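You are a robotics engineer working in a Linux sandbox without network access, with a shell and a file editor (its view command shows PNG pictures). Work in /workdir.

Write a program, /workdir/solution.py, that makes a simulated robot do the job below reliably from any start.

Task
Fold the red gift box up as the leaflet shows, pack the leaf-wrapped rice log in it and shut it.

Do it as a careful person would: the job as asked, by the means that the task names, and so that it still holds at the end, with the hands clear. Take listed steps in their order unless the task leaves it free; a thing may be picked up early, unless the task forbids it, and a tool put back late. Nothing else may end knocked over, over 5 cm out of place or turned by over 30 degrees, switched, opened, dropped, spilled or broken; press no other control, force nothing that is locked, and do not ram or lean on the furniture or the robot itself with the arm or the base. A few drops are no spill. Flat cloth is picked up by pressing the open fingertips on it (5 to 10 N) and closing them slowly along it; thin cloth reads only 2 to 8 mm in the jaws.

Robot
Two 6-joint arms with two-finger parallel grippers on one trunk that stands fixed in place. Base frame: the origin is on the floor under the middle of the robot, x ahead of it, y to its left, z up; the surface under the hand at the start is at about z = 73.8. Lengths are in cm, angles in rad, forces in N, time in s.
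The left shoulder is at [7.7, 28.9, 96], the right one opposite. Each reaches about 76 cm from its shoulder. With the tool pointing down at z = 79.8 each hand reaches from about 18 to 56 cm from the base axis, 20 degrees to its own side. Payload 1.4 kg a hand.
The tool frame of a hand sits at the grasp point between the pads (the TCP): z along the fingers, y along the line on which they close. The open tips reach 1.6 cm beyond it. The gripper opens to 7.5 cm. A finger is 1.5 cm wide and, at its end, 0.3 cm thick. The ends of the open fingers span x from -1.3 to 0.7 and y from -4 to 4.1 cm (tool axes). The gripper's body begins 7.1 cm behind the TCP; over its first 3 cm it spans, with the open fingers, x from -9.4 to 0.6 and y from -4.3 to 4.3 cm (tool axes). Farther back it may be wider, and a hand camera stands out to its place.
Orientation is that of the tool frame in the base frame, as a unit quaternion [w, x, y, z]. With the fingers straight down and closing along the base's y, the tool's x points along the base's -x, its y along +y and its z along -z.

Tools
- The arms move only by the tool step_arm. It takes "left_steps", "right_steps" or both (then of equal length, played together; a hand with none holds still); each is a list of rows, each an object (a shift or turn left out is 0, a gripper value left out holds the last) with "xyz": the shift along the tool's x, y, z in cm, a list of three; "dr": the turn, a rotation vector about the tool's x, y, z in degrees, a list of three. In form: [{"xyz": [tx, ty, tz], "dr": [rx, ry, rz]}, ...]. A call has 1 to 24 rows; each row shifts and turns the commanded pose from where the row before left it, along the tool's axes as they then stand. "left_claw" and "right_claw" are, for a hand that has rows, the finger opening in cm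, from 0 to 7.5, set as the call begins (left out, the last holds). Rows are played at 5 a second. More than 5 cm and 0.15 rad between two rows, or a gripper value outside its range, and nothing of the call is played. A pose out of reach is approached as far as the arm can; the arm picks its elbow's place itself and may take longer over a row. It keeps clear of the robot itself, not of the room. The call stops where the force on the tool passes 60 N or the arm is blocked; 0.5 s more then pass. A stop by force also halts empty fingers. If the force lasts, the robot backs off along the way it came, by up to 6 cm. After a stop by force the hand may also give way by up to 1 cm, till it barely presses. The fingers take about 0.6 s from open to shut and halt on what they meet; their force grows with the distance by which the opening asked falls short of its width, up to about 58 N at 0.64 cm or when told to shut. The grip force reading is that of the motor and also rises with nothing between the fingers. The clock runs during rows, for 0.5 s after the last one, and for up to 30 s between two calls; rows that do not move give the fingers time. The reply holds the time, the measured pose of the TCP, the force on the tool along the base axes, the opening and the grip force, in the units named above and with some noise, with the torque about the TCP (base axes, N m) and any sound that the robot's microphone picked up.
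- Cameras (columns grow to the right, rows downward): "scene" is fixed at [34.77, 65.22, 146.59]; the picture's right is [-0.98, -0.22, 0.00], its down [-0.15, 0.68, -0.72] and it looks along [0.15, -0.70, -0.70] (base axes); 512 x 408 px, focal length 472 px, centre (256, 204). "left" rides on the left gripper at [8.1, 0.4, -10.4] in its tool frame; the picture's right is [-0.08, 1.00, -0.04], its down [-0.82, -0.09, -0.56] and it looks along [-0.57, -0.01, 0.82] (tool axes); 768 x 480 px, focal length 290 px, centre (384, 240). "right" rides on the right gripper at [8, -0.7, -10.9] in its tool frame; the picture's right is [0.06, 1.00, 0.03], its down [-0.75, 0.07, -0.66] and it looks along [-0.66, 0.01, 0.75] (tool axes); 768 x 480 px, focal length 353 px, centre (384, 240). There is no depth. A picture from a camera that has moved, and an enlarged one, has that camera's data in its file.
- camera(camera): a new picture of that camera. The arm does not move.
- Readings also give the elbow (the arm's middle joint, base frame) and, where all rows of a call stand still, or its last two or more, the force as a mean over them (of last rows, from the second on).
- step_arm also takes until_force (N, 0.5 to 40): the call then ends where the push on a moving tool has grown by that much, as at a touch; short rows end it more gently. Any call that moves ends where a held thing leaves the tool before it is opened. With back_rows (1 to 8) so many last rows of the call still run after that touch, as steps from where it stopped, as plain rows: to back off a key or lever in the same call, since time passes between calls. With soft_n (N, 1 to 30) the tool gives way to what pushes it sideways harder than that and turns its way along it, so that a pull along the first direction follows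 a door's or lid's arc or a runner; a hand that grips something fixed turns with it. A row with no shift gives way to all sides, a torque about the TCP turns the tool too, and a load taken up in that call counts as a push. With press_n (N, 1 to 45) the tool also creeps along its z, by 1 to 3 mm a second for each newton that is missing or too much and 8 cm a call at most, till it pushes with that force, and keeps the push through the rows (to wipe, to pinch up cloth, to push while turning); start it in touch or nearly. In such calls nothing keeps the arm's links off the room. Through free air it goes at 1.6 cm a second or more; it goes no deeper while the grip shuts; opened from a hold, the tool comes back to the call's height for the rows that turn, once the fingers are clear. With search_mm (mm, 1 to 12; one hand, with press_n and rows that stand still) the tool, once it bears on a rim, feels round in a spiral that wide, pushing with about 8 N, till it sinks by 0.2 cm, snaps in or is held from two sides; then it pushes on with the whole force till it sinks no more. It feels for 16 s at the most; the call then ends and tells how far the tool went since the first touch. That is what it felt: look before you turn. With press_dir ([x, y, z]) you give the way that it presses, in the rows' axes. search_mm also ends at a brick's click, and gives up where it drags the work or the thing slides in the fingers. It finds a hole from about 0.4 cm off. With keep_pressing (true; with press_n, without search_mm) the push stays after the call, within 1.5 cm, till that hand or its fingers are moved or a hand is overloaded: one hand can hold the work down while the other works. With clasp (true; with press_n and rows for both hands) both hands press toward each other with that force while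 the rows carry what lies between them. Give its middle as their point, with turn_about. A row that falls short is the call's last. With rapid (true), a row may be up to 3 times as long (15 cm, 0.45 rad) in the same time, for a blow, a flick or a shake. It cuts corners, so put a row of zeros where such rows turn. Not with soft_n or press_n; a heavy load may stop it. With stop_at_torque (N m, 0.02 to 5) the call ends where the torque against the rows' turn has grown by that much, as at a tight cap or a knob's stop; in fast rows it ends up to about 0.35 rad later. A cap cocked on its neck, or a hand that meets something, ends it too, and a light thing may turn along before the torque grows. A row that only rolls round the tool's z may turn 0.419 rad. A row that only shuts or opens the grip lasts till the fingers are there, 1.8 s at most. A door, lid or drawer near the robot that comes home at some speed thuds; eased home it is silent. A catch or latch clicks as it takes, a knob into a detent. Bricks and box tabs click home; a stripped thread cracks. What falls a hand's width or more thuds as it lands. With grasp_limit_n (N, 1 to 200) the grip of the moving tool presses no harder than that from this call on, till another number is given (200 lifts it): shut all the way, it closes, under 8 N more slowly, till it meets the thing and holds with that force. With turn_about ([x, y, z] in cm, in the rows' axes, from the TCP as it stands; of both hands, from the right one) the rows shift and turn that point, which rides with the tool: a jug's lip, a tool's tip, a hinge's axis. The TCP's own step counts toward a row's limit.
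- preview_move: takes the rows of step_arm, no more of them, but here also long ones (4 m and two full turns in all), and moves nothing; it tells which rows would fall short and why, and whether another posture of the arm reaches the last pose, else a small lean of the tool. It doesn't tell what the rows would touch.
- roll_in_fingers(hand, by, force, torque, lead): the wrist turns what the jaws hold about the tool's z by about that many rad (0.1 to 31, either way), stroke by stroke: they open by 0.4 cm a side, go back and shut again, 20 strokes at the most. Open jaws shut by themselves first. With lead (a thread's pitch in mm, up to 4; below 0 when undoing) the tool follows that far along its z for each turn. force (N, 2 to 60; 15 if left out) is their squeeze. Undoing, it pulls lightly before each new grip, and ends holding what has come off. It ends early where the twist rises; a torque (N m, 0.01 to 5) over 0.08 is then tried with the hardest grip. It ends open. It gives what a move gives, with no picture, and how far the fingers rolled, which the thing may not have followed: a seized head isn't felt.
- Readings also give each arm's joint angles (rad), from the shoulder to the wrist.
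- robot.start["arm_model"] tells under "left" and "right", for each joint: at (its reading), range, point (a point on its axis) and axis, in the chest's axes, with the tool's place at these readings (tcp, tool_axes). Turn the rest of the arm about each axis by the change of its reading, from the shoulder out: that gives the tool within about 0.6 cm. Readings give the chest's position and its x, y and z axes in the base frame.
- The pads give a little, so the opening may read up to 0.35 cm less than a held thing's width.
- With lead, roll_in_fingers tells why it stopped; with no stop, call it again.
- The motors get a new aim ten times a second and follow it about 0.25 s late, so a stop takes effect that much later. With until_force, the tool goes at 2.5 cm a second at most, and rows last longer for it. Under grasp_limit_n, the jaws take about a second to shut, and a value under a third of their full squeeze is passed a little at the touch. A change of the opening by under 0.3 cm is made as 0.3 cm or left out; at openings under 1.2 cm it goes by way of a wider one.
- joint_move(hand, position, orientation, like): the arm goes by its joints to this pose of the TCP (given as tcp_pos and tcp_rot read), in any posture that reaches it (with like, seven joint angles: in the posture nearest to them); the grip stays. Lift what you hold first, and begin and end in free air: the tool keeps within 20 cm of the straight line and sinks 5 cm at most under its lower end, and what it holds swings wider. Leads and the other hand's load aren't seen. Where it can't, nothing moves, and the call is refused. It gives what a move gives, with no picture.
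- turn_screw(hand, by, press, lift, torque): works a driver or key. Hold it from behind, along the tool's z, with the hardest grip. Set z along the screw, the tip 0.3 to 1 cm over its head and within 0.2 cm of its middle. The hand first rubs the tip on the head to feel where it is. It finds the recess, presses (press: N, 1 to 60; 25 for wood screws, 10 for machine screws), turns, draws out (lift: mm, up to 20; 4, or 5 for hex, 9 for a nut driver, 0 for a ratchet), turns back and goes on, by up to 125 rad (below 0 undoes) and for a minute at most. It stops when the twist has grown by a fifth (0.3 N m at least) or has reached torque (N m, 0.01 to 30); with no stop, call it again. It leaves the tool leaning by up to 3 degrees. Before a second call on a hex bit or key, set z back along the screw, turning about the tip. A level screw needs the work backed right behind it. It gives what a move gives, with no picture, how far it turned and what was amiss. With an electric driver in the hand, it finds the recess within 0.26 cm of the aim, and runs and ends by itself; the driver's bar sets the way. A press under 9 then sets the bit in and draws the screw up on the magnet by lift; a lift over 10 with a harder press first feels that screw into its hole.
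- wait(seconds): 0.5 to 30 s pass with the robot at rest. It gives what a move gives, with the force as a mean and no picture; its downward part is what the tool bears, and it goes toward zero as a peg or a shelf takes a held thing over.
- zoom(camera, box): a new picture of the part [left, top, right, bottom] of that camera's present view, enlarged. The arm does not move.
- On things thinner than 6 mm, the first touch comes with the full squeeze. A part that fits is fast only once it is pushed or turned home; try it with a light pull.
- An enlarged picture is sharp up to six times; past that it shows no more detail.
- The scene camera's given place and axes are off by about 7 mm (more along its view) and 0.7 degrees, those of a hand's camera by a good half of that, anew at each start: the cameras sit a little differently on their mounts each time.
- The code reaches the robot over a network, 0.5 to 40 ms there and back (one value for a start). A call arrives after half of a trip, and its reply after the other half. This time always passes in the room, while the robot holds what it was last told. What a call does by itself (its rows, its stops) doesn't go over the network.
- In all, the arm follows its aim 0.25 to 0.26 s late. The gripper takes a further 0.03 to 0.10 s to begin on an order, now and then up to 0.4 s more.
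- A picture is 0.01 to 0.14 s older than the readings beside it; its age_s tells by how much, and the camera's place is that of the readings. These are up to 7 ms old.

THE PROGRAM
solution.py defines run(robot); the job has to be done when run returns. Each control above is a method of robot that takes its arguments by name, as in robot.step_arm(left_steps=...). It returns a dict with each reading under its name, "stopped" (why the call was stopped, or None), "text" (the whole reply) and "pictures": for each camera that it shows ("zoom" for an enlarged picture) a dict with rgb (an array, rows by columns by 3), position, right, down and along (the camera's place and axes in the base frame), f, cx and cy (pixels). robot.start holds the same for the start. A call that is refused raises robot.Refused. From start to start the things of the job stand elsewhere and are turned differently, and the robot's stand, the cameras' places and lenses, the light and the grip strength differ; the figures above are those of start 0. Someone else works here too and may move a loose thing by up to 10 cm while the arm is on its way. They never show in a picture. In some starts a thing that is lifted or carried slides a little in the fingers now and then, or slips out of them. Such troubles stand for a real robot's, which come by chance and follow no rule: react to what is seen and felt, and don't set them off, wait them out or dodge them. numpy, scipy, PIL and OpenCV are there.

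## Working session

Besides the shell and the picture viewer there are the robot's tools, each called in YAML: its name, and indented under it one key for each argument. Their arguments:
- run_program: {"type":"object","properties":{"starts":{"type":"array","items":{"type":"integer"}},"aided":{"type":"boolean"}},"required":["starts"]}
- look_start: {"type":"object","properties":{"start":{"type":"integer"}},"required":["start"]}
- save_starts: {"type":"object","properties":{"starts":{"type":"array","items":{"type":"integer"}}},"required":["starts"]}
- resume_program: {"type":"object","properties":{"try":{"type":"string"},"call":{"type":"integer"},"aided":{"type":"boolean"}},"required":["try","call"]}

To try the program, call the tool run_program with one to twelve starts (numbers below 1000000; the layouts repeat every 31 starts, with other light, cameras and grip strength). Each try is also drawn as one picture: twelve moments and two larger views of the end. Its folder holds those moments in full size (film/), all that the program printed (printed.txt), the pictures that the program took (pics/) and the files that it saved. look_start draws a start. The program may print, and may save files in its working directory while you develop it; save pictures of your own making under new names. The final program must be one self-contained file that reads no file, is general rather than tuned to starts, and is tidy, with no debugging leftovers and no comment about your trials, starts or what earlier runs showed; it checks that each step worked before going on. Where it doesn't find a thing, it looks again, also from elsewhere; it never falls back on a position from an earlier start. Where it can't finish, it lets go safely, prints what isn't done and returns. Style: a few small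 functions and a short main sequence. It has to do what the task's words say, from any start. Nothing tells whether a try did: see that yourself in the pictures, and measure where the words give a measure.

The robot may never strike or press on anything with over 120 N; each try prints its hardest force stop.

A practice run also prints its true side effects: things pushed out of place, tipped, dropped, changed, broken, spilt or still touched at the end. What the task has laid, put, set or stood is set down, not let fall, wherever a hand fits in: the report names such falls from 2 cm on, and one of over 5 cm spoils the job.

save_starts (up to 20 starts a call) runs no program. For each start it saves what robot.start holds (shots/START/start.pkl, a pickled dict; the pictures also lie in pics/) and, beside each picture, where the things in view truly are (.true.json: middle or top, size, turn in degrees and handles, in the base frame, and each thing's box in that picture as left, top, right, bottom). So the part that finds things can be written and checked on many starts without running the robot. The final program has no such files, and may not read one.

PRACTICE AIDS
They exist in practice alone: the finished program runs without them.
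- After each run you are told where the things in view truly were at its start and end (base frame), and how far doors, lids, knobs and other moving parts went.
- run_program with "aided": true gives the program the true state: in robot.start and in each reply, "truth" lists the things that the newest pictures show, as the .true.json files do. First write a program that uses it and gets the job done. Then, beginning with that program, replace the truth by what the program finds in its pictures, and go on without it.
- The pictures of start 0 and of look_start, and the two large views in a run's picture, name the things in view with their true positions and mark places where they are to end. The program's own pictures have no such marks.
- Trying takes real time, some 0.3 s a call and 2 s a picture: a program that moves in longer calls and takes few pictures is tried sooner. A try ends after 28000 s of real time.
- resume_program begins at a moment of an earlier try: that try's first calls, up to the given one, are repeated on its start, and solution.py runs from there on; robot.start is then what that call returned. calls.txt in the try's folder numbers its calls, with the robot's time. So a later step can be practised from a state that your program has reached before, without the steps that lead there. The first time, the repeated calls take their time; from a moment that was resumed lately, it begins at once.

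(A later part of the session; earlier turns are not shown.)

run_program:
  starts: [938,945,946,948,950,952,953,954,955,956,958,960]

```text
start 938: the program ran to its end; ended at 1265 s after 663 calls; force stops 0; side effects: none; picture: runs/113_start938/film.png
truly, at the start (base frame, cm): red gift box middle [33.5, 9.3, 74.0], turned -85.0 degrees; leaf-wrapped rice log middle [54.9, -6.5, 76.1], turned -104.0 degrees; red gift box inside top [33.9, 9.3, 74.1], turned -85.0 degrees; red gift box left wall top middle [32.1, 24.2, 74.0], turned to -0.0 degrees (shut 90.0, open 0.0); red gift box left outer wall middle [32.4, 21.2, 74.0], turned to -0.0 degrees (shut 90.0, open 0.0); red gift box left inner wall middle [31.9, 27.2, 74.0], turned to -0.0 degrees (shut 90.0, open 0.0); red gift box left back ear middle [40.2, 21.0, 74.0], turned to 0.0 degrees (shut 90.0, open 0.0); red gift box left front ear middle [24.7, 19.6, 74.0], turned to -0.0 degrees (shut 90.0, open 0.0); red gift box right front ear middle [26.7, -2.4, 74.0], turned to -0.0 degrees (shut 90.0, open 0.0); red gift box back wall middle [41.4, 10.0, 74.0], turned to -0.0 degrees (shut 90.0, open 0.0); red gift box left lid wing middle [48.4, 21.0, 74.0], turned to 0.0 degrees (shut 90.0, open 0.0); red gift box front wall middle [25.6, 8.6, 74.0], turned to 0.0 degrees (shut 90.0, open 0.0); red gift box right inner wall middle [35.1, -8.7, 74.0], turned to -0.0 degrees (shut 90.0, open 0.0); red gift box right wall top middle [34.8, -5.7, 74.0], turned to -0.0 degrees (shut 90.0, open 0.0); red gift box right outer wall middle [34.5, -2.6, 74.0], turned to -0.0 degrees (shut 90.0, open 0.0); red gift box lid middle [49.2, 10.7, 74.0], turned to -0.0 degrees (shut 90.0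, open 0.0)
truly, at the end (base frame, cm): red gift box middle [41.4, 3.4, 74.0], turned -88.0 degrees; red gift box left wall top middle [41.1, 12.2, 79.7], turned to 92.5 degrees (shut 90.0, open 0.0); red gift box left outer wall middle [41.1, 12.5, 76.9], turned to 89.5 degrees (shut 90.0, open 0.0); red gift box left lid wing middle [41.1, 11.4, 77.4], turned to 94.6 degrees (shut 90.0, open 0.0); red gift box left inner wall middle [41.1, 12.0, 76.9], turned to 86.8 degrees (shut 90.0, open 0.0); filter chamber middle [40.9, -37.7, 76.5], turned -86.0 degrees; red gift box right wall top middle [41.7, -5.5, 79.7], turned to 93.6 degrees (shut 90.0, open 0.0); red gift box lid middle [41.4, 3.4, 79.5], turned to 91.1 degrees (shut 90.0, open 0.0); red gift box right outer wall middle [41.7, -5.7, 76.9], turned to 89.5 degrees (shut 90.0, open 0.0); red gift box front wall middle [36.2, 3.2, 76.8], turned to 89.1 degrees (shut 90.0, open 0.0); glass with sweet milk middle [38.2, -46.9, 77.9], turned -87.0 degrees; red gift box tuck flap middle [36.4, 3.2, 76.7], turned to 88.5 degrees (shut 90.0, open 0.0); red gift box right lid wing middle [41.6, -4.7, 77.4], turned to 95.1 degrees (shut 90.0, open 0.0); red gift box right inner wall middle [41.6, -5.2, 76.9], turned to 85.6 degrees (shut 90.0, open 0.0); red gift box back wall middle [46.4, 3.5, 76.9], turned to 91.3 degrees (shut 90.0, open 0.0); filter plate middle [52.2, -42.5, 74.9], turned -86.0 degrees
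truly, parts that move: red gift box left wall top turns from 90 (shut) to 0 (open) degrees: -0 at the start, -2.6 to 100.5 on the way, 92.5 at the end; red gift box left outer wall turns from 90 (shut) to 0 (open) degrees: -0 at the start, -0.6 to 90.6 on the way, 89.5 at the end; red gift box left inner wall turns from 90 (shut) to 0 (open) degrees: -0 at the start, -0 to 106.1 on the way, 86.8 at the end; red gift box left back ear turns from 90 (shut) to 0 (open) degrees: 0 at the start, -11.9 to 168.9 on the way, 89.5 at the end; red gift box left front ear turns from 90 (shut) to 0 (open) degrees: -0 at the start, -25.6 to 172 on the way, 89.6 at the end; red gift box right front ear turns from 90 (shut) to 0 (open) degrees: -0 at the start, -25.6 to 172 on the way, 90 at the end; red gift box back wall turns from 90 (shut) to 0 (open) degrees: -0 at the start, -0.1 to 146.4 on the way, 91.3 at the end; red gift box left lid wing turns from 90 (shut) to 0 (open) degrees: 0 at the start, 0 to 162.6 on the way, 94.6 at the end
The box is folded, packed and shut.

start 945: the program ran to its end; ended at 1206 s after 649 calls; force stops 0; side effects: none; picture: runs/113_start945/film.png
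truly, at the start (base frame, cm): red gift box middle [54.5, 19.5, 73.1], turned 44.0 degrees; leaf-wrapped rice log middle [66.4, -16.8, 75.2], turned 93.0 degrees; red gift box inside top [54.2, 19.8, 73.2], turned 44.0 degrees; glass with sweet milk middle [38.7, -51.7, 77.2], turned -103.0 degrees; red gift box left lid wing middle [36.0, 23.9, 73.1], turned to -0.0 degrees (shut 90.0, open 0.0); red gift box left back ear middle [41.1, 17.5, 73.1], turned to -0.0 degrees (shut 90.0, open 0.0); filter chamber middle [48.3, -40.2, 75.7], turned -78.0 degrees; red gift box lid middle [43.6, 30.9, 73.1], turned to -0.0 degrees (shut 90.0, open 0.0); filter plate middle [51.1, -51.2, 74.1], turned -137.0 degrees; red gift box tuck flap middle [38.4, 36.4, 73.1], turned to 0.0 degrees (shut 90.0, open 0.0); red gift box back wall middle [49.0, 25.3, 73.1], turned to -0.0 degrees (shut 90.0, open 0.0); red gift box left wall top middle [43.6, 9.1, 73.1], turned to -0.0 degrees (shut 90.0, open 0.0); red gift box left outer wall middle [45.8, 11.3, 73.1], turned to -0.0 degrees (shut 90.0, open 0.0); red gift box left inner wall middle [41.4, 7.1, 73.1], turned to -0.0 degrees (shut 90.0, open 0.0); red gift box left front ear middle [51.9, 6.3, 73.1], turned to -0.0 degrees (shut 90.0, open 0.0); red gift box right lid wing middle [51.0, 38.2, 73.1], turned to -0.0 degrees (shut 90.0, open 0.0)
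truly, at the end (base frame, cm): red gift box middle [42.1, 2.7, 73.1], turned -90.0 degrees; red gift box left wall top middle [42.1, 11.5, 78.8], turned to 94.1 degrees (shut 90.0, open 0.0); red gift box left outer wall middle [42.1, 11.8, 76.0], turned to 89.5 degrees (shut 90.0, open 0.0); red gift box left lid wing middle [42.0, 10.7, 76.5], turned to 96.5 degrees (shut 90.0, open 0.0); red gift box left inner wall middle [42.1, 11.2, 76.0], turned to 85.2 degrees (shut 90.0, open 0.0); red gift box right wall top middle [42.1, -6.2, 78.8], turned to 94.6 degrees (shut 90.0, open 0.0); red gift box right outer wall middle [42.1, -6.5, 76.0], turned to 89.6 degrees (shut 90.0, open 0.0); red gift box lid middle [42.1, 2.7, 78.6], turned to 91.1 degrees (shut 90.0, open 0.0); red gift box right lid wing middle [42.1, -5.4, 76.5], turned to 96.3 degrees (shut 90.0, open 0.0); red gift box front wall middle [36.9, 2.6, 75.9], turned to 89.1 degrees (shut 90.0, open 0.0); red gift box right inner wall middle [42.1, -5.9, 76.0], turned to 84.7 degrees (shut 90.0, open 0.0); red gift box tuck flap middle [37.1, 2.6, 75.8], turned to 88.5 degrees (shut 90.0, open 0.0); filter chamber middle [48.3, -40.2, 75.7], turned -78.0 degrees; glass with sweet milk middle [38.7, -51.7, 77.2], turned -103.0 degrees; red gift box back wall middle [47.1, 2.7, 76.0], turned to 91.3 degrees (shut 90.0, open 0.0)
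truly, parts that move: red gift box left lid wing turns from 90 (shut) to 0 (open) degrees: -0 at the start, -0.1 to 166.9 on the way, 96.5 at the end; red gift box left back ear turns from 90 (shut) to 0 (open) degrees: -0 at the start, -10.8 to 163.5 on the way, 89.5 at the end; red gift box lid turns from 90 (shut) to 0 (open) degrees: -0 at the start, -51.4 to 91.1 on the way, 91.1 at the end; red gift box tuck flap turns from 90 (shut) to 0 (open) degrees: 0 at the start, 0 to 116.7 on the way, 88.5 at the end; red gift box back wall turns from 90 (shut) to 0 (open) degrees: -0 at the start, -0.1 to 145.9 on the way, 91.3 at the end; red gift box left wall top turns from 90 (shut) to 0 (open) degrees: -0 at the start, -0.1 to 100.7 on the way, 94.1 at the end; red gift box left outer wall turns from 90 (shut) to 0 (open) degrees: -0 at the start, -0.1 to 90.6 on the way, 89.5 at the end; red gift box left inner wall turns from 90 (shut) to 0 (open) degrees: -0 at the start, -0.1 to 105.6 on the way, 85.2 at the end
The box is folded, packed and shut.

start 946: the program ran to its end; ended at 1186 s after 635 calls; force stops 0; side effects: none; picture: runs/113_start946/film.png
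truly, at the start (base frame, cm): red gift box middle [38.5, 12.0, 73.2], turned 7.0 degrees; leaf-wrapped rice log middle [51.7, -5.2, 75.3], turned 40.0 degrees; red gift box inside top [38.5, 12.4, 73.3], turned 7.0 degrees; glass with sweet milk middle [40.1, -46.5, 77.0], turned -137.0 degrees; filter chamber middle [42.0, -33.1, 75.7], turned -87.0 degrees; filter plate middle [50.2, -37.2, 74.1], turned -73.0 degrees; red gift box back wall middle [37.6, 20.0, 73.2], turned to -0.0 degrees (shut 90.0, open 0.0); red gift box lid middle [36.7, 27.7, 73.2], turned to 0.0 degrees (shut 90.0, open 0.0); red gift box left back ear middle [26.6, 18.5, 73.2], turned to -0.0 degrees (shut 90.0, open 0.0); red gift box left lid wing middle [26.4, 26.6, 73.2], turned to 0.0 degrees (shut 90.0, open 0.0); coffee serving tray middle [52.0, -58.2, 74.2], turned -128.0 degrees; red gift box left outer wall middle [26.6, 10.7, 73.2], turned to -0.0 degrees (shut 90.0, open 0.0); red gift box tuck flap middle [35.8, 35.2, 73.2], turned to 0.0 degrees (shut 90.0, open 0.0); red gift box left wall top middle [23.6, 10.3, 73.2], turned to -0.0 degrees (shut 90.0, open 0.0); red gift box right lid wing middle [47.0, 29.0, 73.2], turned to -0.0 degrees (shut 90.0, open 0.0); red gift box right back ear middle [48.6, 21.1, 73.2], turned to -0.0 degrees (shut 90.0, open 0.0)
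truly, at the end (base frame, cm): red gift box left wall top middle [41.7, 11.8, 78.9], turned to 94.2 degrees (shut 90.0, open 0.0); filter chamber middle [42.0, -33.1, 75.7], turned -87.0 degrees; red gift box left outer wall middle [41.7, 12.0, 76.1], turned to 89.5 degrees (shut 90.0, open 0.0); red gift box left lid wing middle [41.7, 10.9, 76.6], turned to 98.3 degrees (shut 90.0, open 0.0); red gift box left inner wall middle [41.7, 11.5, 76.1], turned to 85.0 degrees (shut 90.0, open 0.0); red gift box right wall top middle [41.8, -6.0, 78.9], turned to 94.2 degrees (shut 90.0, open 0.0); red gift box right outer wall middle [41.8, -6.2, 76.1], turned to 89.5 degrees (shut 90.0, open 0.0); red gift box lid middle [41.8, 2.9, 78.7], turned to 91.1 degrees (shut 90.0, open 0.0); red gift box right lid wing middle [41.8, -5.1, 76.6], turned to 96.2 degrees (shut 90.0, open 0.0); red gift box right inner wall middle [41.8, -5.7, 76.1], turned to 85.0 degrees (shut 90.0, open 0.0); red gift box front wall middle [36.6, 2.9, 76.0], turned to 89.1 degrees (shut 90.0, open 0.0); glass with sweet milk middle [40.1, -46.5, 77.0], turned -137.0 degrees; red gift box tuck flap middle [36.8, 2.9, 75.9], turned to 88.5 degrees (shut 90.0, open 0.0); filter plate middle [50.2, -37.2, 74.1], turned -73.0 degrees; red gift box back wall middle [46.8, 3.0, 76.1], turned to 91.3 degrees (shut 90.0, open 0.0)
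truly, parts that move: red gift box back wall turns from 90 (shut) to 0 (open) degrees: -0 at the start, -0 to 146.6 on the way, 91.3 at the end; red gift box lid turns from 90 (shut) to 0 (open) degrees: 0 at the start, -51.9 to 91.1 on the way, 91.1 at the end; red gift box left back ear turns from 90 (shut) to 0 (open) degrees: -0 at the start, -12.3 to 171.1 on the way, 89.5 at the end; red gift box left lid wing turns from 90 (shut) to 0 (open) degrees: 0 at the start, 0 to 169.6 on the way, 98.3 at the end; red gift box left outer wall turns from 90 (shut) to 0 (open) degrees: -0 at the start, -1.1 to 90.7 on the way, 89.5 at the end; red gift box tuck flap turns from 90 (shut) to 0 (open) degrees: 0 at the start, -0.1 to 114.3 on the way, 88.5 at the end; red gift box left wall top turns from 90 (shut) to 0 (open) degrees: -0 at the start, -4.1 to 101.2 on the way, 94.2 at the end; red gift box right lid wing turns from 90 (shut) to 0 (open) degrees: -0 at the start, -0 to 164.8 on the way, 96.2 at the end
The box is folded, packed and shut.

start 948: the program ran to its end; ended at 1147 s after 616 calls; force stops 0; side effects: none; picture: runs/113_start948/film.png
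truly, at the start (base frame, cm): red gift box middle [51.4, -1.0, 73.6], turned 30.0 degrees; leaf-wrapped rice log middle [54.4, -21.0, 75.7], turned -126.0 degrees; red gift box inside top [51.2, -0.6, 73.7], turned 30.0 degrees; red gift box left inner wall middle [35.7, -10.0, 73.6], turned to -0.0 degrees (shut 90.0, open 0.0); red gift box left front ear middle [45.7, -13.2, 73.6], turned to -0.0 degrees (shut 90.0, open 0.0); red gift box left wall top middle [38.3, -8.5, 73.6], turned to -0.0 degrees (shut 90.0, open 0.0); red gift box left lid wing middle [34.4, 7.6, 73.6], turned to -0.0 degrees (shut 90.0, open 0.0); red gift box left outer wall middle [41.0, -6.9, 73.6], turned to -0.0 degrees (shut 90.0, open 0.0); filter chamber middle [44.2, -42.8, 76.2], turned -146.0 degrees; red gift box left back ear middle [37.9, 0.3, 73.6], turned to -0.0 degrees (shut 90.0, open 0.0); red gift box tuck flap middle [39.7, 19.2, 73.6], turned to 0.0 degrees (shut 90.0, open 0.0); red gift box lid middle [43.5, 12.7, 73.6], turned to -0.0 degrees (shut 90.0, open 0.0); red gift box front wall middle [55.3, -7.8, 73.6], turned to -0.0 degrees (shut 90.0, open 0.0); red gift box back wall middle [47.4, 5.9, 73.6], turned to -0.0 degrees (shut 90.0, open 0.0); filter plate middle [54.0, -45.4, 74.5], turned -141.0 degrees; glass with sweet milk middle [37.4, -54.2, 77.7], turned -78.0 degrees
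truly, at the end (base frame, cm): red gift box left wall top middle [41.7, 12.5, 79.3], turned to 93.9 degrees (shut 90.0, open 0.0); red gift box left outer wall middle [41.7, 12.7, 76.5], turned to 89.5 degrees (shut 90.0, open 0.0); red gift box left lid wing middle [41.7, 11.7, 77.0], turned to 95.7 degrees (shut 90.0, open 0.0); red gift box left inner wall middle [41.7, 12.2, 76.5], turned to 85.3 degrees (shut 90.0, open 0.0); red gift box right wall top middle [42.2, -5.2, 79.3], turned to 93.8 degrees (shut 90.0, open 0.0); red gift box right outer wall middle [42.2, -5.5, 76.5], turned to 89.5 degrees (shut 90.0, open 0.0); red gift box lid middle [41.9, 3.6, 79.1], turned to 91.1 degrees (shut 90.0, open 0.0); red gift box front wall middle [36.8, 3.5, 76.4], turned to 89.1 degrees (shut 90.0, open 0.0); red gift box right inner wall middle [42.2, -5.0, 76.5], turned to 85.5 degrees (shut 90.0, open 0.0); red gift box tuck flap middle [37.0, 3.5, 76.3], turned to 88.5 degrees (shut 90.0, open 0.0); filter chamber middle [44.2, -42.8, 76.2], turned -146.0 degrees; red gift box back wall middle [47.0, 3.8, 76.5], turned to 91.3 degrees (shut 90.0, open 0.0); glass with sweet milk middle [37.4, -54.2, 77.7], turned -78.0 degrees; filter plate middle [54.0, -45.4, 74.5], turned -141.0 degrees
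truly, parts that move: red gift box left inner wall turns from 90 (shut) to 0 (open) degrees: -0 at the start, -0.2 to 106 on the way, 85.3 at the end; red gift box left front ear turns from 90 (shut) to 0 (open) degrees: -0 at the start, -25.3 to 172 on the way, 89.7 at the end; red gift box left wall top turns from 90 (shut) to 0 (open) degrees: -0 at the start, -4.2 to 100.5 on the way, 93.9 at the end; red gift box left lid wing turns from 90 (shut) to 0 (open) degrees: -0 at the start, -0 to 165.2 on the way, 95.7 at the end; red gift box left outer wall turns from 90 (shut) to 0 (open) degrees: -0 at the start, -0.9 to 90.7 on the way, 89.5 at the end; red gift box left back ear turns from 90 (shut) to 0 (open) degrees: -0 at the start, -10.7 to 171.8 on the way, 89.7 at the end; red gift box tuck flap turns from 90 (shut) to 0 (open) degrees: 0 at the start, 0 to 119 on the way, 88.5 at the end; red gift box lid turns from 90 (shut) to 0 (open) degrees: -0 at the start, -50.1 to 91.1 on the way, 91.1 at the end
The box is folded, packed and shut.

start 950: the program ran to its end; ended at 1186 s after 630 calls; force stops 0; side effects: none; picture: runs/113_start950/film.png
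truly, at the start (base frame, cm): red gift box middle [42.4, 15.8, 74.8], turned -119.0 degrees; leaf-wrapped rice log middle [57.2, -12.5, 76.9], turned -154.0 degrees; red gift box inside top [42.7, 15.6, 74.9], turned -119.0 degrees; glass with sweet milk middle [29.7, -47.6, 78.8], turned -42.0 degrees; red gift box front wall middle [35.5, 19.7, 74.8], turned to -0.0 degrees (shut 90.0, open 0.0); filter chamber middle [35.6, -34.4, 77.3], turned -39.0 degrees; red gift box left front ear middle [41.0, 29.2, 74.8], turned to -0.0 degrees (shut 90.0, open 0.0); red gift box right front ear middle [30.2, 10.0, 74.8], turned to -0.0 degrees (shut 90.0, open 0.0); red gift box left outer wall middle [48.2, 26.2, 74.8], turned to 0.0 degrees (shut 90.0, open 0.0); filter plate middle [46.8, -46.9, 75.7], turned -144.0 degrees; red gift box right outer wall middle [36.5, 5.4, 74.8], turned to 0.0 degrees (shut 90.0, open 0.0); red gift box left wall top middle [49.7, 28.9, 74.8], turned to -0.0 degrees (shut 90.0, open 0.0); red gift box back wall middle [49.3, 11.9, 74.8], turned to 0.0 degrees (shut 90.0, open 0.0); red gift box right wall top middle [35.0, 2.7, 74.8], turned to -0.0 degrees (shut 90.0, open 0.0); red gift box left inner wall middle [51.2, 31.5, 74.8], turned to -0.0 degrees (shut 90.0, open 0.0); red gift box left back ear middle [54.6, 21.6, 74.8], turned to -0.0 degrees (shut 90.0, open 0.0)
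truly, at the end (base frame, cm): red gift box middle [40.6, 2.8, 74.7], turned -89.0 degrees; filter chamber middle [35.6, -34.4, 77.3], turned -39.0 degrees; red gift box left wall top middle [40.5, 11.7, 80.4], turned to 93.9 degrees (shut 90.0, open 0.0); red gift box left outer wall middle [40.5, 11.9, 77.6], turned to 89.5 degrees (shut 90.0, open 0.0); red gift box left lid wing middle [40.5, 10.8, 78.1], turned to 95.6 degrees (shut 90.0, open 0.0); red gift box left inner wall middle [40.5, 11.4, 77.6], turned to 85.4 degrees (shut 90.0, open 0.0); red gift box right wall top middle [40.7, -6.1, 80.4], turned to 95.5 degrees (shut 90.0, open 0.0); glass with sweet milk middle [29.7, -47.6, 78.8], turned -42.0 degrees; red gift box lid middle [40.6, 2.8, 80.2], turned to 91.3 degrees (shut 90.0, open 0.0); red gift box right outer wall middle [40.7, -6.3, 77.6], turned to 89.6 degrees (shut 90.0, open 0.0); red gift box right lid wing middle [40.7, -5.3, 78.1], turned to 94.5 degrees (shut 90.0, open 0.0); red gift box right inner wall middle [40.7, -5.8, 77.6], turned to 83.7 degrees (shut 90.0, open 0.0); red gift box front wall middle [35.5, 2.7, 77.6], turned to 89.3 degrees (shut 90.0, open 0.0); red gift box tuck flap middle [35.7, 2.7, 77.5], turned to 88.3 degrees (shut 90.0, open 0.0); red gift box back wall middle [45.7, 2.9, 77.6], turned to 91.2 degrees (shut 90.0, open 0.0); filter plate middle [46.8, -46.9, 75.7], turned -144.0 degrees
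truly, parts that move: red gift box front wall turns from 90 (shut) to 0 (open) degrees: -0 at the start, -0 to 147.3 on the way, 89.3 at the end; red gift box left front ear turns from 90 (shut) to 0 (open) degrees: -0 at the start, -22.2 to 172 on the way, 89.5 at the end; red gift box right front ear turns from 90 (shut) to 0 (open) degrees: -0 at the start, -22.2 to 172 on the way, 89.9 at the end; red gift box left outer wall turns from 90 (shut) to 0 (open) degrees: 0 at the start, -0.1 to 90.6 on the way, 89.5 at the end; red gift box right outer wall turns from 90 (shut) to 0 (open) degrees: 0 at the start, -0.1 to 90.6 on the way, 89.6 at the end; red gift box left wall top turns from 90 (shut) to 0 (open) degrees: -0 at the start, -0.1 to 102.5 on the way, 93.9 at the end; red gift box back wall turns from 90 (shut) to 0 (open) degrees: 0 at the start, 0 to 146.9 on the way, 91.2 at the end; red gift box right wall top turns from 90 (shut) to 0 (open) degrees: -0 at the start, -0 to 103.3 on the way, 95.5 at the end
The box is folded, packed and shut.

start 952: the program ran to its end; ended at 1436 s after 742 calls; force stops 0; side effects: none; picture: runs/113_start952/film.png
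truly, at the start (base frame, cm): red gift box middle [51.3, 6.0, 73.9], turned 127.0 degrees; leaf-wrapped rice log middle [68.3, -17.4, 76.0], turned -110.0 degrees; red gift box inside top [51.0, 5.8, 74.0], turned 127.0 degrees; glass with sweet milk middle [35.2, -44.1, 77.9], turned -139.0 degrees; red gift box right lid wing middle [32.4, 4.6, 73.9], turned to -0.0 degrees (shut 90.0, open 0.0); red gift box right back ear middle [38.4, 10.1, 73.9], turned to -0.0 degrees (shut 90.0, open 0.0); red gift box right wall top middle [42.2, 18.0, 73.9], turned to -0.0 degrees (shut 90.0, open 0.0); red gift box right inner wall middle [40.3, 20.3, 73.9], turned to -0.0 degrees (shut 90.0, open 0.0); red gift box right outer wall middle [44.0, 15.5, 73.9], turned to -0.0 degrees (shut 90.0, open 0.0); red gift box lid middle [38.8, -3.6, 73.9], turned to -0.0 degrees (shut 90.0, open 0.0); red gift box back wall middle [45.0, 1.2, 73.9], turned to -0.0 degrees (shut 90.0, open 0.0); red gift box tuck flap middle [32.8, -8.2, 73.9], turned to 0.0 degrees (shut 90.0, open 0.0); red gift box right front ear middle [50.7, 19.5, 73.9], turned to -0.0 degrees (shut 90.0, open 0.0); filter chamber middle [46.6, -36.0, 76.4], turned -132.0 degrees; coffee serving tray middle [42.4, -65.7, 74.9], turned -49.0 degrees; red gift box front wall middle [57.6, 10.8, 73.9], turned to -0.0 degrees (shut 90.0, open 0.0)
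truly, at the end (base frame, cm): red gift box middle [41.0, 3.6, 73.8], turned -89.0 degrees; red gift box left wall top middle [40.9, 12.4, 79.5], turned to 93.3 degrees (shut 90.0, open 0.0); red gift box left outer wall middle [40.9, 12.7, 76.7], turned to 89.5 degrees (shut 90.0, open 0.0); red gift box left lid wing middle [40.9, 11.6, 77.2], turned to 95.7 degrees (shut 90.0, open 0.0); red gift box left inner wall middle [40.9, 12.1, 76.7], turned to 85.9 degrees (shut 90.0, open 0.0); glass with sweet milk middle [35.2, -44.1, 77.9], turned -139.0 degrees; red gift box right wall top middle [41.2, -5.3, 79.5], turned to 93.3 degrees (shut 90.0, open 0.0); filter chamber middle [46.6, -36.0, 76.4], turned -132.0 degrees; red gift box lid middle [41.0, 3.6, 79.3], turned to 91.1 degrees (shut 90.0, open 0.0); red gift box front wall middle [35.9, 3.5, 76.7], turned to 89.1 degrees (shut 90.0, open 0.0); red gift box tuck flap middle [36.1, 3.5, 76.6], turned to 88.5 degrees (shut 90.0, open 0.0); red gift box right outer wall middle [41.2, -5.5, 76.7], turned to 89.5 degrees (shut 90.0, open 0.0); red gift box right lid wing middle [41.1, -4.5, 77.2], turned to 95.6 degrees (shut 90.0, open 0.0); red gift box right inner wall middle [41.2, -5.0, 76.7], turned to 86.0 degrees (shut 90.0, open 0.0); red gift box back wall middle [46.1, 3.6, 76.7], turned to 91.3 degrees (shut 90.0, open 0.0); filter plate middle [53.4, -44.0, 74.8], turned -96.0 degrees
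truly, parts that move: red gift box right lid wing turns from 90 (shut) to 0 (open) degrees: -0 at the start, -0.1 to 165 on the way, 95.6 at the end; red gift box right back ear turns from 90 (shut) to 0 (open) degrees: -0 at the start, -10.5 to 162.1 on the way, 89.4 at the end; red gift box right wall top turns from 90 (shut) to 0 (open) degrees: -0 at the start, -5 to 97 on the way, 93.3 at the end; red gift box right inner wall turns from 90 (shut) to 0 (open) degrees: -0 at the start, -0 to 106.7 on the way, 86 at the end; red gift box right outer wall turns from 90 (shut) to 0 (open) degrees: -0 at the start, -1.6 to 90.5 on the way, 89.5 at the end; red gift box lid turns from 90 (shut) to 0 (open) degrees: -0 at the start, -51 to 91.1 on the way, 91.1 at the end; red gift box back wall turns from 90 (shut) to 0 (open) degrees: -0 at the start, -0.7 to 145.7 on the way, 91.3 at the end; red gift box tuck flap turns from 90 (shut) to 0 (open) degrees: 0 at the start, 0 to 125.6 on the way, 88.5 at the end
The box is folded, packed and shut.

start 953: the program ran to its end; ended at 1247 s after 664 calls; force stops 0; side effects: none; picture: runs/113_start953/film.png
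truly, at the start (base frame, cm): red gift box middle [53.6, 9.0, 73.9], turned 19.0 degrees; leaf-wrapped rice log middle [56.5, -16.2, 75.9], turned 44.0 degrees; red gift box inside top [53.4, 9.4, 74.0], turned 19.0 degrees; red gift box left back ear middle [40.6, 12.8, 73.9], turned to -0.0 degrees (shut 90.0, open 0.0); red gift box left lid wing middle [38.6, 20.7, 73.9], turned to -0.0 degrees (shut 90.0, open 0.0); red gift box left inner wall middle [36.5, 3.1, 73.9], turned to -0.0 degrees (shut 90.0, open 0.0); red gift box left wall top middle [39.4, 4.1, 73.9], turned to -0.0 degrees (shut 90.0, open 0.0); red gift box left outer wall middle [42.3, 5.1, 73.9], turned to 0.0 degrees (shut 90.0, open 0.0); filter chamber middle [45.9, -48.0, 76.6], turned -91.0 degrees; red gift box back wall middle [51.0, 16.5, 73.9], turned to 0.0 degrees (shut 90.0, open 0.0); red gift box lid middle [48.4, 23.9, 73.9], turned to -0.0 degrees (shut 90.0, open 0.0); red gift box left front ear middle [45.6, -1.9, 73.9], turned to -0.0 degrees (shut 90.0, open 0.0); glass with sweet milk middle [40.6, -61.5, 78.2], turned -123.0 degrees; red gift box tuck flap middle [46.0, 31.1, 73.8], turned to 0.0 degrees (shut 90.0, open 0.0); red gift box front wall middle [56.1, 1.5, 73.9], turned to -0.0 degrees (shut 90.0, open 0.0); filter plate middle [55.8, -51.1, 74.9], turned -59.0 degrees
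truly, at the end (base frame, cm): red gift box left wall top middle [42.3, 12.2, 79.5], turned to 95.2 degrees (shut 90.0, open 0.0); red gift box left lid wing middle [42.3, 11.5, 77.2], turned to 94.0 degrees (shut 90.0, open 0.0); red gift box left outer wall middle [42.4, 12.5, 76.7], turned to 89.6 degrees (shut 90.0, open 0.0); red gift box left inner wall middle [42.3, 12.0, 76.7], turned to 84.0 degrees (shut 90.0, open 0.0); red gift box right wall top middle [41.4, -5.5, 79.5], turned to 94.8 degrees (shut 90.0, open 0.0); red gift box lid middle [41.8, 3.4, 79.3], turned to 91.1 degrees (shut 90.0, open 0.0); red gift box front wall middle [36.7, 3.7, 76.7], turned to 89.2 degrees (shut 90.0, open 0.0); red gift box tuck flap middle [36.9, 3.6, 76.6], turned to 88.4 degrees (shut 90.0, open 0.0); red gift box right outer wall middle [41.4, -5.7, 76.7], turned to 89.6 degrees (shut 90.0, open 0.0); red gift box right lid wing middle [41.4, -4.7, 77.2], turned to 93.8 degrees (shut 90.0, open 0.0); red gift box right inner wall middle [41.4, -5.2, 76.7], turned to 84.4 degrees (shut 90.0, open 0.0); red gift box back wall middle [46.9, 3.1, 76.7], turned to 91.2 degrees (shut 90.0, open 0.0); filter chamber middle [45.9, -48.0, 76.6], turned -91.0 degrees
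truly, parts that move: red gift box left back ear turns from 90 (shut) to 0 (open) degrees: -0 at the start, -8.2 to 160.1 on the way, 89.5 at the end; red gift box left lid wing turns from 90 (shut) to 0 (open) degrees: -0 at the start, -0 to 161.5 on the way, 94 at the end; red gift box left inner wall turns from 90 (shut) to 0 (open) degrees: -0 at the start, -0.4 to 100.1 on the way, 84 at the end; red gift box left wall top turns from 90 (shut) to 0 (open) degrees: -0 at the start, -4.5 to 103.5 on the way, 95.2 at the end; red gift box left outer wall turns from 90 (shut) to 0 (open) degrees: 0 at the start, -1.4 to 90.6 on the way, 89.6 at the end; red gift box back wall turns from 90 (shut) to 0 (open) degrees: 0 at the start, -0.2 to 145.5 on the way, 91.2 at the end; red gift box lid turns from 90 (shut) to 0 (open) degrees: -0 at the start, -52 to 91.1 on the way, 91.1 at the end; red gift box left front ear turns from 90 (shut) to 0 (open) degrees: -0 at the start, -20.9 to 172 on the way, 89.5 at the end
The box is folded, packed and shut.

start 954: the program ran to its end; ended at 1278 s after 683 calls; force stops 0; side effects: none; picture: runs/113_start954/film.png
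truly, at the start (base frame, cm): red gift box middle [46.8, 22.2, 73.3], turned -48.0 degrees; leaf-wrapped rice log middle [56.6, -19.8, 75.4], turned -175.0 degrees; red gift box inside top [47.1, 22.5, 73.4], turned -48.0 degrees; glass with sweet milk middle [35.2, -38.9, 77.0], turned -148.0 degrees; red gift box left front ear middle [33.6, 25.3, 73.3], turned to -0.0 degrees (shut 90.0, open 0.0); red gift box left outer wall middle [38.8, 31.1, 73.3], turned to -0.0 degrees (shut 90.0, open 0.0); red gift box left wall top middle [36.8, 33.4, 73.3], turned to -0.0 degrees (shut 90.0, open 0.0); red gift box front wall middle [40.9, 17.0, 73.3], turned to -0.0 degrees (shut 90.0, open 0.0); red gift box left inner wall middle [34.8, 35.7, 73.3], turned to -0.0 degrees (shut 90.0, open 0.0); filter chamber middle [45.3, -36.5, 75.7], turned -142.0 degrees; red gift box left back ear middle [45.2, 35.7, 73.3], turned to -0.0 degrees (shut 90.0, open 0.0); red gift box back wall middle [52.7, 27.5, 73.3], turned to -0.0 degrees (shut 90.0, open 0.0); red gift box right front ear middle [48.3, 8.8, 73.3], turned to -0.0 degrees (shut 90.0, open 0.0); filter plate middle [53.9, -41.6, 74.1], turned -57.0 degrees; red gift box right outer wall middle [54.7, 13.3, 73.3], turned to 0.0 degrees (shut 90.0, open 0.0); red gift box left lid wing middle [51.7, 40.5, 73.3], turned to -0.0 degrees (shut 90.0, open 0.0)
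truly, at the end (base frame, cm): red gift box middle [40.0, 3.6, 73.3], turned -93.0 degrees; red gift box left wall top middle [40.5, 12.5, 79.0], turned to 93.6 degrees (shut 90.0, open 0.0); glass with sweet milk middle [35.2, -38.9, 77.0], turned -148.0 degrees; red gift box left outer wall middle [40.5, 12.7, 76.1], turned to 89.5 degrees (shut 90.0, open 0.0); red gift box left lid wing middle [40.4, 11.6, 76.7], turned to 95.7 degrees (shut 90.0, open 0.0); red gift box left inner wall middle [40.5, 12.2, 76.2], turned to 85.7 degrees (shut 90.0, open 0.0); red gift box right wall top middle [39.6, -5.3, 79.0], turned to 94.5 degrees (shut 90.0, open 0.0); filter chamber middle [45.3, -36.5, 75.7], turned -142.0 degrees; red gift box right outer wall middle [39.6, -5.5, 76.1], turned to 89.6 degrees (shut 90.0, open 0.0); red gift box front wall middle [34.9, 3.9, 76.1], turned to 89.3 degrees (shut 90.0, open 0.0); red gift box lid middle [40.0, 3.6, 78.8], turned to 91.3 degrees (shut 90.0, open 0.0); red gift box tuck flap middle [35.1, 3.9, 76.0], turned to 88.2 degrees (shut 90.0, open 0.0); red gift box right lid wing middle [39.6, -4.5, 76.6], turned to 94.6 degrees (shut 90.0, open 0.0); red gift box right inner wall middle [39.6, -5.0, 76.2], turned to 84.7 degrees (shut 90.0, open 0.0); red gift box back wall middle [45.1, 3.3, 76.1], turned to 91.1 degrees (shut 90.0, open 0.0); filter plate middle [53.9, -41.6, 74.1], turned -57.0 degrees
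truly, parts that move: red gift box left front ear turns from 90 (shut) to 0 (open) degrees: -0 at the start, -27.7 to 172 on the way, 89.5 at the end; red gift box left outer wall turns from 90 (shut) to 0 (open) degrees: -0 at the start, -0.1 to 90.6 on the way, 89.5 at the end; red gift box left wall top turns from 90 (shut) to 0 (open) degrees: -0 at the start, -0.3 to 100.7 on the way, 93.6 at the end; red gift box front wall turns from 90 (shut) to 0 (open) degrees: -0 at the start, -0 to 150 on the way, 89.3 at the end; red gift box left inner wall turns from 90 (shut) to 0 (open) degrees: -0 at the start, -0 to 106 on the way, 85.7 at the end; red gift box left back ear turns from 90 (shut) to 0 (open) degrees: -0 at the start, -11.4 to 166.4 on the way, 89.5 at the end; red gift box back wall turns from 90 (shut) to 0 (open) degrees: -0 at the start, -0.9 to 146.1 on the way, 91.1 at the end; red gift box right front ear turns from 90 (shut) to 0 (open) degrees: -0 at the start, -27.7 to 172 on the way, 89.5 at the end
The box is folded, packed and shut.

start 955: the program ran to its end; ended at 1449 s after 790 calls; force stops 0; side effects: none; picture: runs/113_start955/film.png
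truly, at the start (base frame, cm): red gift box middle [40.6, 5.2, 73.9], turned -103.0 degrees; leaf-wrapped rice log middle [63.2, -14.6, 76.0], turned 40.0 degrees; red gift box inside top [40.9, 5.1, 74.0], turned -103.0 degrees; red gift box left front ear middle [35.4, 17.7, 73.9], turned to -0.0 degrees (shut 90.0, open 0.0); red gift box left outer wall middle [43.2, 16.8, 73.9], turned to -0.0 degrees (shut 90.0, open 0.0); red gift box left wall top middle [43.9, 19.8, 73.9], turned to -0.0 degrees (shut 90.0, open 0.0); red gift box left inner wall middle [44.5, 22.8, 73.9], turned to -0.0 degrees (shut 90.0, open 0.0); red gift box front wall middle [32.8, 6.9, 73.9], turned to -0.0 degrees (shut 90.0, open 0.0); red gift box right inner wall middle [36.6, -12.4, 73.9], turned to -0.0 degrees (shut 90.0, open 0.0); red gift box right wall top middle [37.2, -9.5, 73.9], turned to -0.0 degrees (shut 90.0, open 0.0); red gift box right front ear middle [30.5, -3.9, 73.9], turned to -0.0 degrees (shut 90.0, open 0.0); red gift box right outer wall middle [37.9, -6.5, 73.9], turned to -0.0 degrees (shut 90.0, open 0.0); red gift box left back ear middle [50.6, 14.3, 73.9], turned to -0.0 degrees (shut 90.0, open 0.0); red gift box right back ear middle [45.7, -7.3, 73.9], turned to -0.0 degrees (shut 90.0, open 0.0); red gift box back wall middle [48.3, 3.4, 73.9], turned to -0.0 degrees (shut 90.0, open 0.0); red gift box left lid wing middle [58.4, 11.8, 73.9], turned to -0.0 degrees (shut 90.0, open 0.0)
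truly, at the end (base frame, cm): red gift box middle [42.4, 2.8, 73.9], turned -93.0 degrees; leaf-wrapped rice log middle [42.3, 2.7, 76.1], turned 177.0 degrees; red gift box left lid wing middle [42.4, 10.8, 80.7], turned to 95.8 degrees (shut 90.0, open 0.0); red gift box tuck flap middle [36.7, 3.1, 84.7], turned to 44.3 degrees (shut 90.0, open 0.0); red gift box left wall top middle [42.9, 11.6, 79.5], turned to 90.8 degrees (shut 90.0, open 0.0); red gift box left outer wall middle [42.9, 11.9, 76.7], turned to 89.5 degrees (shut 90.0, open 0.0); red gift box right lid wing middle [41.6, -5.2, 80.7], turned to 96.2 degrees (shut 90.0, open 0.0); red gift box right wall top middle [42.0, -6.1, 79.5], turned to 94.3 degrees (shut 90.0, open 0.0); red gift box lid middle [43.3, 2.7, 82.4], turned to 54.8 degrees (shut 90.0, open 0.0); red gift box right outer wall middle [42.0, -6.3, 76.7], turned to 89.6 degrees (shut 90.0, open 0.0); red gift box front wall middle [37.4, 3.0, 76.7], turned to 90.7 degrees (shut 90.0, open 0.0); filter chamber middle [45.2, -48.2, 76.5], turned -132.0 degrees; red gift box back wall middle [47.5, 2.5, 76.7], turned to 91.0 degrees (shut 90.0, open 0.0)
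truly, parts that move: red gift box left front ear turns from 90 (shut) to 0 (open) degrees: -0 at the start, -24.6 to 172 on the way, 89.5 at the end; red gift box left outer wall turns from 90 (shut) to 0 (open) degrees: -0 at the start, -0.5 to 90.6 on the way, 89.5 at the end; red gift box left wall top turns from 90 (shut) to 0 (open) degrees: -0 at the start, -2.5 to 92.4 on the way, 90.8 at the end; red gift box left inner wall turns from 90 (shut) to 0 (open) degrees: -0 at the start, -0 to 131.7 on the way, 88.4 at the end; red gift box front wall turns from 90 (shut) to 0 (open) degrees: -0 at the start, -0 to 148.1 on the way, 90.7 at the end; red gift box right inner wall turns from 90 (shut) to 0 (open) degrees: -0 at the start, -0 to 107.4 on the way, 85 at the end; red gift box right wall top turns from 90 (shut) to 0 (open) degrees: -0 at the start, -4.6 to 100.4 on the way, 94.3 at the end; red gift box right front ear turns from 90 (shut) to 0 (open) degrees: -0 at the start, -24.6 to 172 on the way, 89.8 at the end
Trouble in shut: the lid does not stay shut
Trouble in shut: the lid does not stay shut
Trouble in shut: the lid does not stay shut
Not done: shut

start 956: the program ran to its end; ended at 1269 s after 667 calls; force stops 0; side effects: none; picture: runs/113_start956/film.png
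truly, at the start (base frame, cm): red gift box middle [43.8, 4.2, 74.3], turned 41.0 degrees; leaf-wrapped rice log middle [53.8, -23.6, 76.4], turned 16.0 degrees; red gift box inside top [43.5, 4.5, 74.4], turned 41.0 degrees; red gift box lid middle [33.5, 16.2, 74.3], turned to -0.0 degrees (shut 90.0, open 0.0); red gift box left lid wing middle [25.6, 9.5, 74.3], turned to -0.0 degrees (shut 90.0, open 0.0); red gift box back wall middle [38.6, 10.2, 74.3], turned to -0.0 degrees (shut 90.0, open 0.0); red gift box left back ear middle [30.3, 2.9, 74.3], turned to -0.0 degrees (shut 90.0, open 0.0); red gift box tuck flap middle [28.6, 21.9, 74.3], turned to 0.0 degrees (shut 90.0, open 0.0); red gift box left front ear middle [40.5, -8.9, 74.3], turned to -0.0 degrees (shut 90.0, open 0.0); red gift box left inner wall middle [30.1, -7.6, 74.3], turned to -0.0 degrees (shut 90.0, open 0.0); red gift box left wall top middle [32.4, -5.6, 74.3], turned to -0.0 degrees (shut 90.0, open 0.0); red gift box right lid wing middle [41.3, 23.0, 74.3], turned to -0.0 degrees (shut 90.0, open 0.0); red gift box left outer wall middle [34.7, -3.6, 74.3], turned to -0.0 degrees (shut 90.0, open 0.0); red gift box right back ear middle [47.1, 17.3, 74.3], turned to -0.0 degrees (shut 90.0, open 0.0); red gift box right outer wall middle [52.9, 12.0, 74.3], turned to -0.0 degrees (shut 90.0, open 0.0); red gift box front wall middle [48.9, -1.8, 74.3], turned to -0.0 degrees (shut 90.0, open 0.0)
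truly, at the end (base frame, cm): red gift box middle [41.9, 4.3, 74.3], turned -93.0 degrees; red gift box left wall top middle [42.3, 13.1, 80.0], turned to 94.4 degrees (shut 90.0, open 0.0); red gift box left outer wall middle [42.3, 13.4, 77.2], turned to 89.5 degrees (shut 90.0, open 0.0); red gift box left lid wing middle [42.3, 12.3, 77.7], turned to 95.7 degrees (shut 90.0, open 0.0); red gift box left inner wall middle [42.3, 12.9, 77.2], turned to 84.8 degrees (shut 90.0, open 0.0); red gift box right wall top middle [41.5, -4.6, 80.0], turned to 95.2 degrees (shut 90.0, open 0.0); red gift box front wall middle [36.8, 4.5, 77.1], turned to 89.2 degrees (shut 90.0, open 0.0); red gift box lid middle [41.9, 4.3, 79.8], turned to 91.2 degrees (shut 90.0, open 0.0); red gift box tuck flap middle [37.0, 4.5, 77.0], turned to 88.3 degrees (shut 90.0, open 0.0); red gift box right outer wall middle [41.5, -4.8, 77.2], turned to 89.6 degrees (shut 90.0, open 0.0); red gift box right lid wing middle [41.5, -3.8, 77.7], turned to 94.4 degrees (shut 90.0, open 0.0); red gift box right inner wall middle [41.5, -4.3, 77.2], turned to 84.1 degrees (shut 90.0, open 0.0); filter chamber middle [49.5, -42.0, 76.9], turned -50.0 degrees; red gift box back wall middle [47.0, 4.0, 77.2], turned to 91.2 degrees (shut 90.0, open 0.0); glass with sweet milk middle [41.5, -53.3, 78.4], turned -96.0 degrees; filter plate middle [55.0, -49.7, 75.3], turned -91.0 degrees
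truly, parts that move: red gift box lid turns from 90 (shut) to 0 (open) degrees: -0 at the start, -51.6 to 91.2 on the way, 91.2 at the end; red gift box left lid wing turns from 90 (shut) to 0 (open) degrees: -0 at the start, -0 to 165.3 on the way, 95.7 at the end; red gift box back wall turns from 90 (shut) to 0 (open) degrees: -0 at the start, -0 to 145.2 on the way, 91.2 at the end; red gift box left back ear turns from 90 (shut) to 0 (open) degrees: -0 at the start, -8.2 to 166.6 on the way, 89.5 at the end; red gift box tuck flap turns from 90 (shut) to 0 (open) degrees: 0 at the start, 0 to 127.6 on the way, 88.3 at the end; red gift box left front ear turns from 90 (shut) to 0 (open) degrees: -0 at the start, -28.3 to 172 on the way, 89.5 at the end; red gift box left inner wall turns from 90 (shut) to 0 (open) degrees: -0 at the start, -0 to 100.4 on the way, 84.8 at the end; red gift box left wall top turns from 90 (shut) to 0 (open) degrees: -0 at the start, -1.4 to 100.8 on the way, 94.4 at the end
The box is folded, packed and shut.

start 958: the program ran to its end; ended at 1288 s after 713 calls; force stops 0; side effects: none; picture: runs/113_start958/film.png
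truly, at the start (base frame, cm): red gift box middle [48.3, 23.0, 73.4], turned -18.0 degrees; leaf-wrapped rice log middle [39.6, -4.3, 75.4], turned 89.0 degrees; red gift box inside top [48.4, 23.4, 73.5], turned -18.0 degrees; red gift box left wall top middle [34.0, 27.6, 73.4], turned to -0.0 degrees (shut 90.0, open 0.0); red gift box left inner wall middle [31.2, 28.6, 73.4], turned to -0.0 degrees (shut 90.0, open 0.0); red gift box left outer wall middle [36.9, 26.7, 73.4], turned to -0.0 degrees (shut 90.0, open 0.0); red gift box left front ear middle [35.4, 19.0, 73.4], turned to -0.0 degrees (shut 90.0, open 0.0); filter chamber middle [40.1, -32.5, 75.9], turned -71.0 degrees; red gift box left back ear middle [40.2, 33.8, 73.4], turned to -0.0 degrees (shut 90.0, open 0.0); glass with sweet milk middle [42.0, -47.9, 77.4], turned -147.0 degrees; red gift box front wall middle [45.8, 15.5, 73.4], turned to -0.0 degrees (shut 90.0, open 0.0); red gift box left lid wing middle [43.4, 41.3, 73.4], turned to -0.0 degrees (shut 90.0, open 0.0); red gift box back wall middle [50.8, 30.5, 73.4], turned to -0.0 degrees (shut 90.0, open 0.0); red gift box lid middle [53.2, 38.0, 73.4], turned to -0.0 degrees (shut 90.0, open 0.0); red gift box right front ear middle [56.4, 12.1, 73.4], turned to -0.0 degrees (shut 90.0, open 0.0); red gift box right outer wall middle [59.7, 19.3, 73.4], turned to -0.0 degrees (shut 90.0, open 0.0)
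truly, at the end (base frame, cm): red gift box left wall top middle [41.5, 10.6, 79.0], turned to 92.7 degrees (shut 90.0, open 0.0); filter chamber middle [40.1, -32.5, 75.9], turned -71.0 degrees; red gift box left outer wall middle [41.5, 10.8, 76.2], turned to 89.5 degrees (shut 90.0, open 0.0); red gift box left lid wing middle [41.4, 9.7, 76.7], turned to 96.2 degrees (shut 90.0, open 0.0); red gift box left inner wall middle [41.5, 10.3, 76.2], turned to 86.5 degrees (shut 90.0, open 0.0); red gift box right wall top middle [41.0, -7.2, 79.0], turned to 93.3 degrees (shut 90.0, open 0.0); red gift box right outer wall middle [41.0, -7.4, 76.2], turned to 89.5 degrees (shut 90.0, open 0.0); red gift box right inner wall middle [41.0, -6.9, 76.2], turned to 86.0 degrees (shut 90.0, open 0.0); red gift box lid middle [41.2, 1.7, 78.8], turned to 91.1 degrees (shut 90.0, open 0.0); red gift box front wall middle [36.1, 1.8, 76.2], turned to 89.1 degrees (shut 90.0, open 0.0); glass with sweet milk middle [42.0, -47.9, 77.4], turned -147.0 degrees; red gift box back wall middle [46.3, 1.5, 76.2], turned to 91.3 degrees (shut 90.0, open 0.0)
truly, parts that move: red gift box left wall top turns from 90 (shut) to 0 (open) degrees: -0 at the start, -2.1 to 101.3 on the way, 92.7 at the end; red gift box left inner wall turns from 90 (shut) to 0 (open) degrees: -0 at the start, -0.1 to 106.6 on the way, 86.5 at the end; red gift box left outer wall turns from 90 (shut) to 0 (open) degrees: -0 at the start, -0.1 to 90.8 on the way, 89.5 at the end; red gift box left front ear turns from 90 (shut) to 0 (open) degrees: -0 at the start, -17.1 to 172 on the way, 89.5 at the end; red gift box left back ear turns from 90 (shut) to 0 (open) degrees: -0 at the start, -13.6 to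 170.7 on the way, 89.5 at the end; red gift box front wall turns from 90 (shut) to 0 (open) degrees: -0 at the start, -0 to 145.5 on the way, 89.1 at the end; red gift box left lid wing turns from 90 (shut) to 0 (open) degrees: -0 at the start, -0 to 166.1 on the way, 96.2 at the end; red gift box back wall turns from 90 (shut) to 0 (open) degrees: -0 at the start, -1 to 147.2 on the way, 91.3 at the end
The box is folded, packed and shut.

start 960: the program ran to its end; ended at 1084 s after 584 calls; force stops 0; side effects: none; picture: runs/113_start960/film.png
truly, at the start (base frame, cm): red gift box middle [41.6, 17.1, 74.3], turned -4.0 degrees; leaf-wrapped rice log middle [53.1, -7.7, 76.4], turned 142.0 degrees; red gift box inside top [41.6, 17.5, 74.4], turned -4.0 degrees; glass with sweet milk middle [33.6, -48.9, 78.0], turned -86.0 degrees; filter chamber middle [38.3, -37.7, 76.7], turned -58.0 degrees; red gift box left back ear middle [31.0, 25.5, 74.3], turned to -0.0 degrees (shut 90.0, open 0.0); red gift box left outer wall middle [29.6, 17.8, 74.3], turned to 0.0 degrees (shut 90.0, open 0.0); red gift box left wall top middle [26.6, 18.0, 74.3], turned to -0.0 degrees (shut 90.0, open 0.0); red gift box left lid wing middle [32.2, 33.6, 74.3], turned to -0.0 degrees (shut 90.0, open 0.0); red gift box left inner wall middle [23.6, 18.2, 74.3], turned to -0.0 degrees (shut 90.0, open 0.0); filter plate middle [49.5, -45.6, 75.1], turned -55.0 degrees; red gift box back wall middle [42.0, 25.0, 74.3], turned to 0.0 degrees (shut 90.0, open 0.0); red gift box lid middle [42.5, 32.8, 74.3], turned to -0.0 degrees (shut 90.0, open 0.0); red gift box left front ear middle [30.0, 10.0, 74.3], turned to -0.0 degrees (shut 90.0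, open 0.0); red gift box front wall middle [41.1, 9.2, 74.3], turned to -0.0 degrees (shut 90.0, open 0.0); red gift box tuck flap middle [43.0, 40.4, 74.3], turned to 0.0 degrees (shut 90.0, open 0.0)
truly, at the end (base frame, cm): red gift box middle [40.5, 2.8, 74.3], turned -94.0 degrees; red gift box left wall top middle [41.1, 11.7, 80.0], turned to 93.6 degrees (shut 90.0, open 0.0); filter chamber middle [38.3, -37.7, 76.7], turned -58.0 degrees; red gift box left outer wall middle [41.1, 11.9, 77.1], turned to 89.5 degrees (shut 90.0, open 0.0); red gift box left lid wing middle [41.1, 10.9, 77.6], turned to 94.5 degrees (shut 90.0, open 0.0); red gift box left inner wall middle [41.1, 11.4, 77.2], turned to 85.7 degrees (shut 90.0, open 0.0); red gift box right wall top middle [40.0, -6.0, 79.9], turned to 95.1 degrees (shut 90.0, open 0.0); red gift box right outer wall middle [40.0, -6.3, 77.1], turned to 89.6 degrees (shut 90.0, open 0.0); red gift box right lid wing middle [40.0, -5.2, 77.7], turned to 96.3 degrees (shut 90.0, open 0.0); red gift box right inner wall middle [40.0, -5.8, 77.2], turned to 84.2 degrees (shut 90.0, open 0.0); red gift box front wall middle [35.4, 3.1, 77.1], turned to 89.3 degrees (shut 90.0, open 0.0); red gift box lid middle [40.6, 2.8, 79.8], turned to 91.3 degrees (shut 90.0, open 0.0); red gift box tuck flap middle [35.6, 3.1, 77.0], turned to 88.2 degrees (shut 90.0, open 0.0); glass with sweet milk middle [33.6, -48.9, 78.0], turned -86.0 degrees; red gift box back wall middle [45.6, 2.5, 77.1], turned to 91.1 degrees (shut 90.0, open 0.0); filter plate middle [49.5, -45.6, 75.1], turned -55.0 degrees
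truly, parts that move: red gift box left back ear turns from 90 (shut) to 0 (open) degrees: -0 at the start, -10.3 to 166.7 on the way, 89.5 at the end; red gift box left outer wall turns from 90 (shut) to 0 (open) degrees: 0 at the start, -0.1 to 90.6 on the way, 89.5 at the end; red gift box left wall top turns from 90 (shut) to 0 (open) degrees: -0 at the start, -0.2 to 102.8 on the way, 93.6 at the end; red gift box left lid wing turns from 90 (shut) to 0 (open) degrees: -0 at the start, -0 to 162.4 on the way, 94.5 at the end; red gift box left inner wall turns from 90 (shut) to 0 (open) degrees: -0 at the start, -0 to 107.3 on the way, 85.7 at the end; red gift box back wall turns from 90 (shut) to 0 (open) degrees: 0 at the start, -0.6 to 145.8 on the way, 91.1 at the end; red gift box lid turns from 90 (shut) to 0 (open) degrees: -0 at the start, -51.8 to 91.3 on the way, 91.3 at the end; red gift box left front ear turns from 90 (shut) to 0 (open) degrees: -0 at the start, -28.6 to 172 on the way, 89.5 at the end
The box is folded, packed and shut.
```

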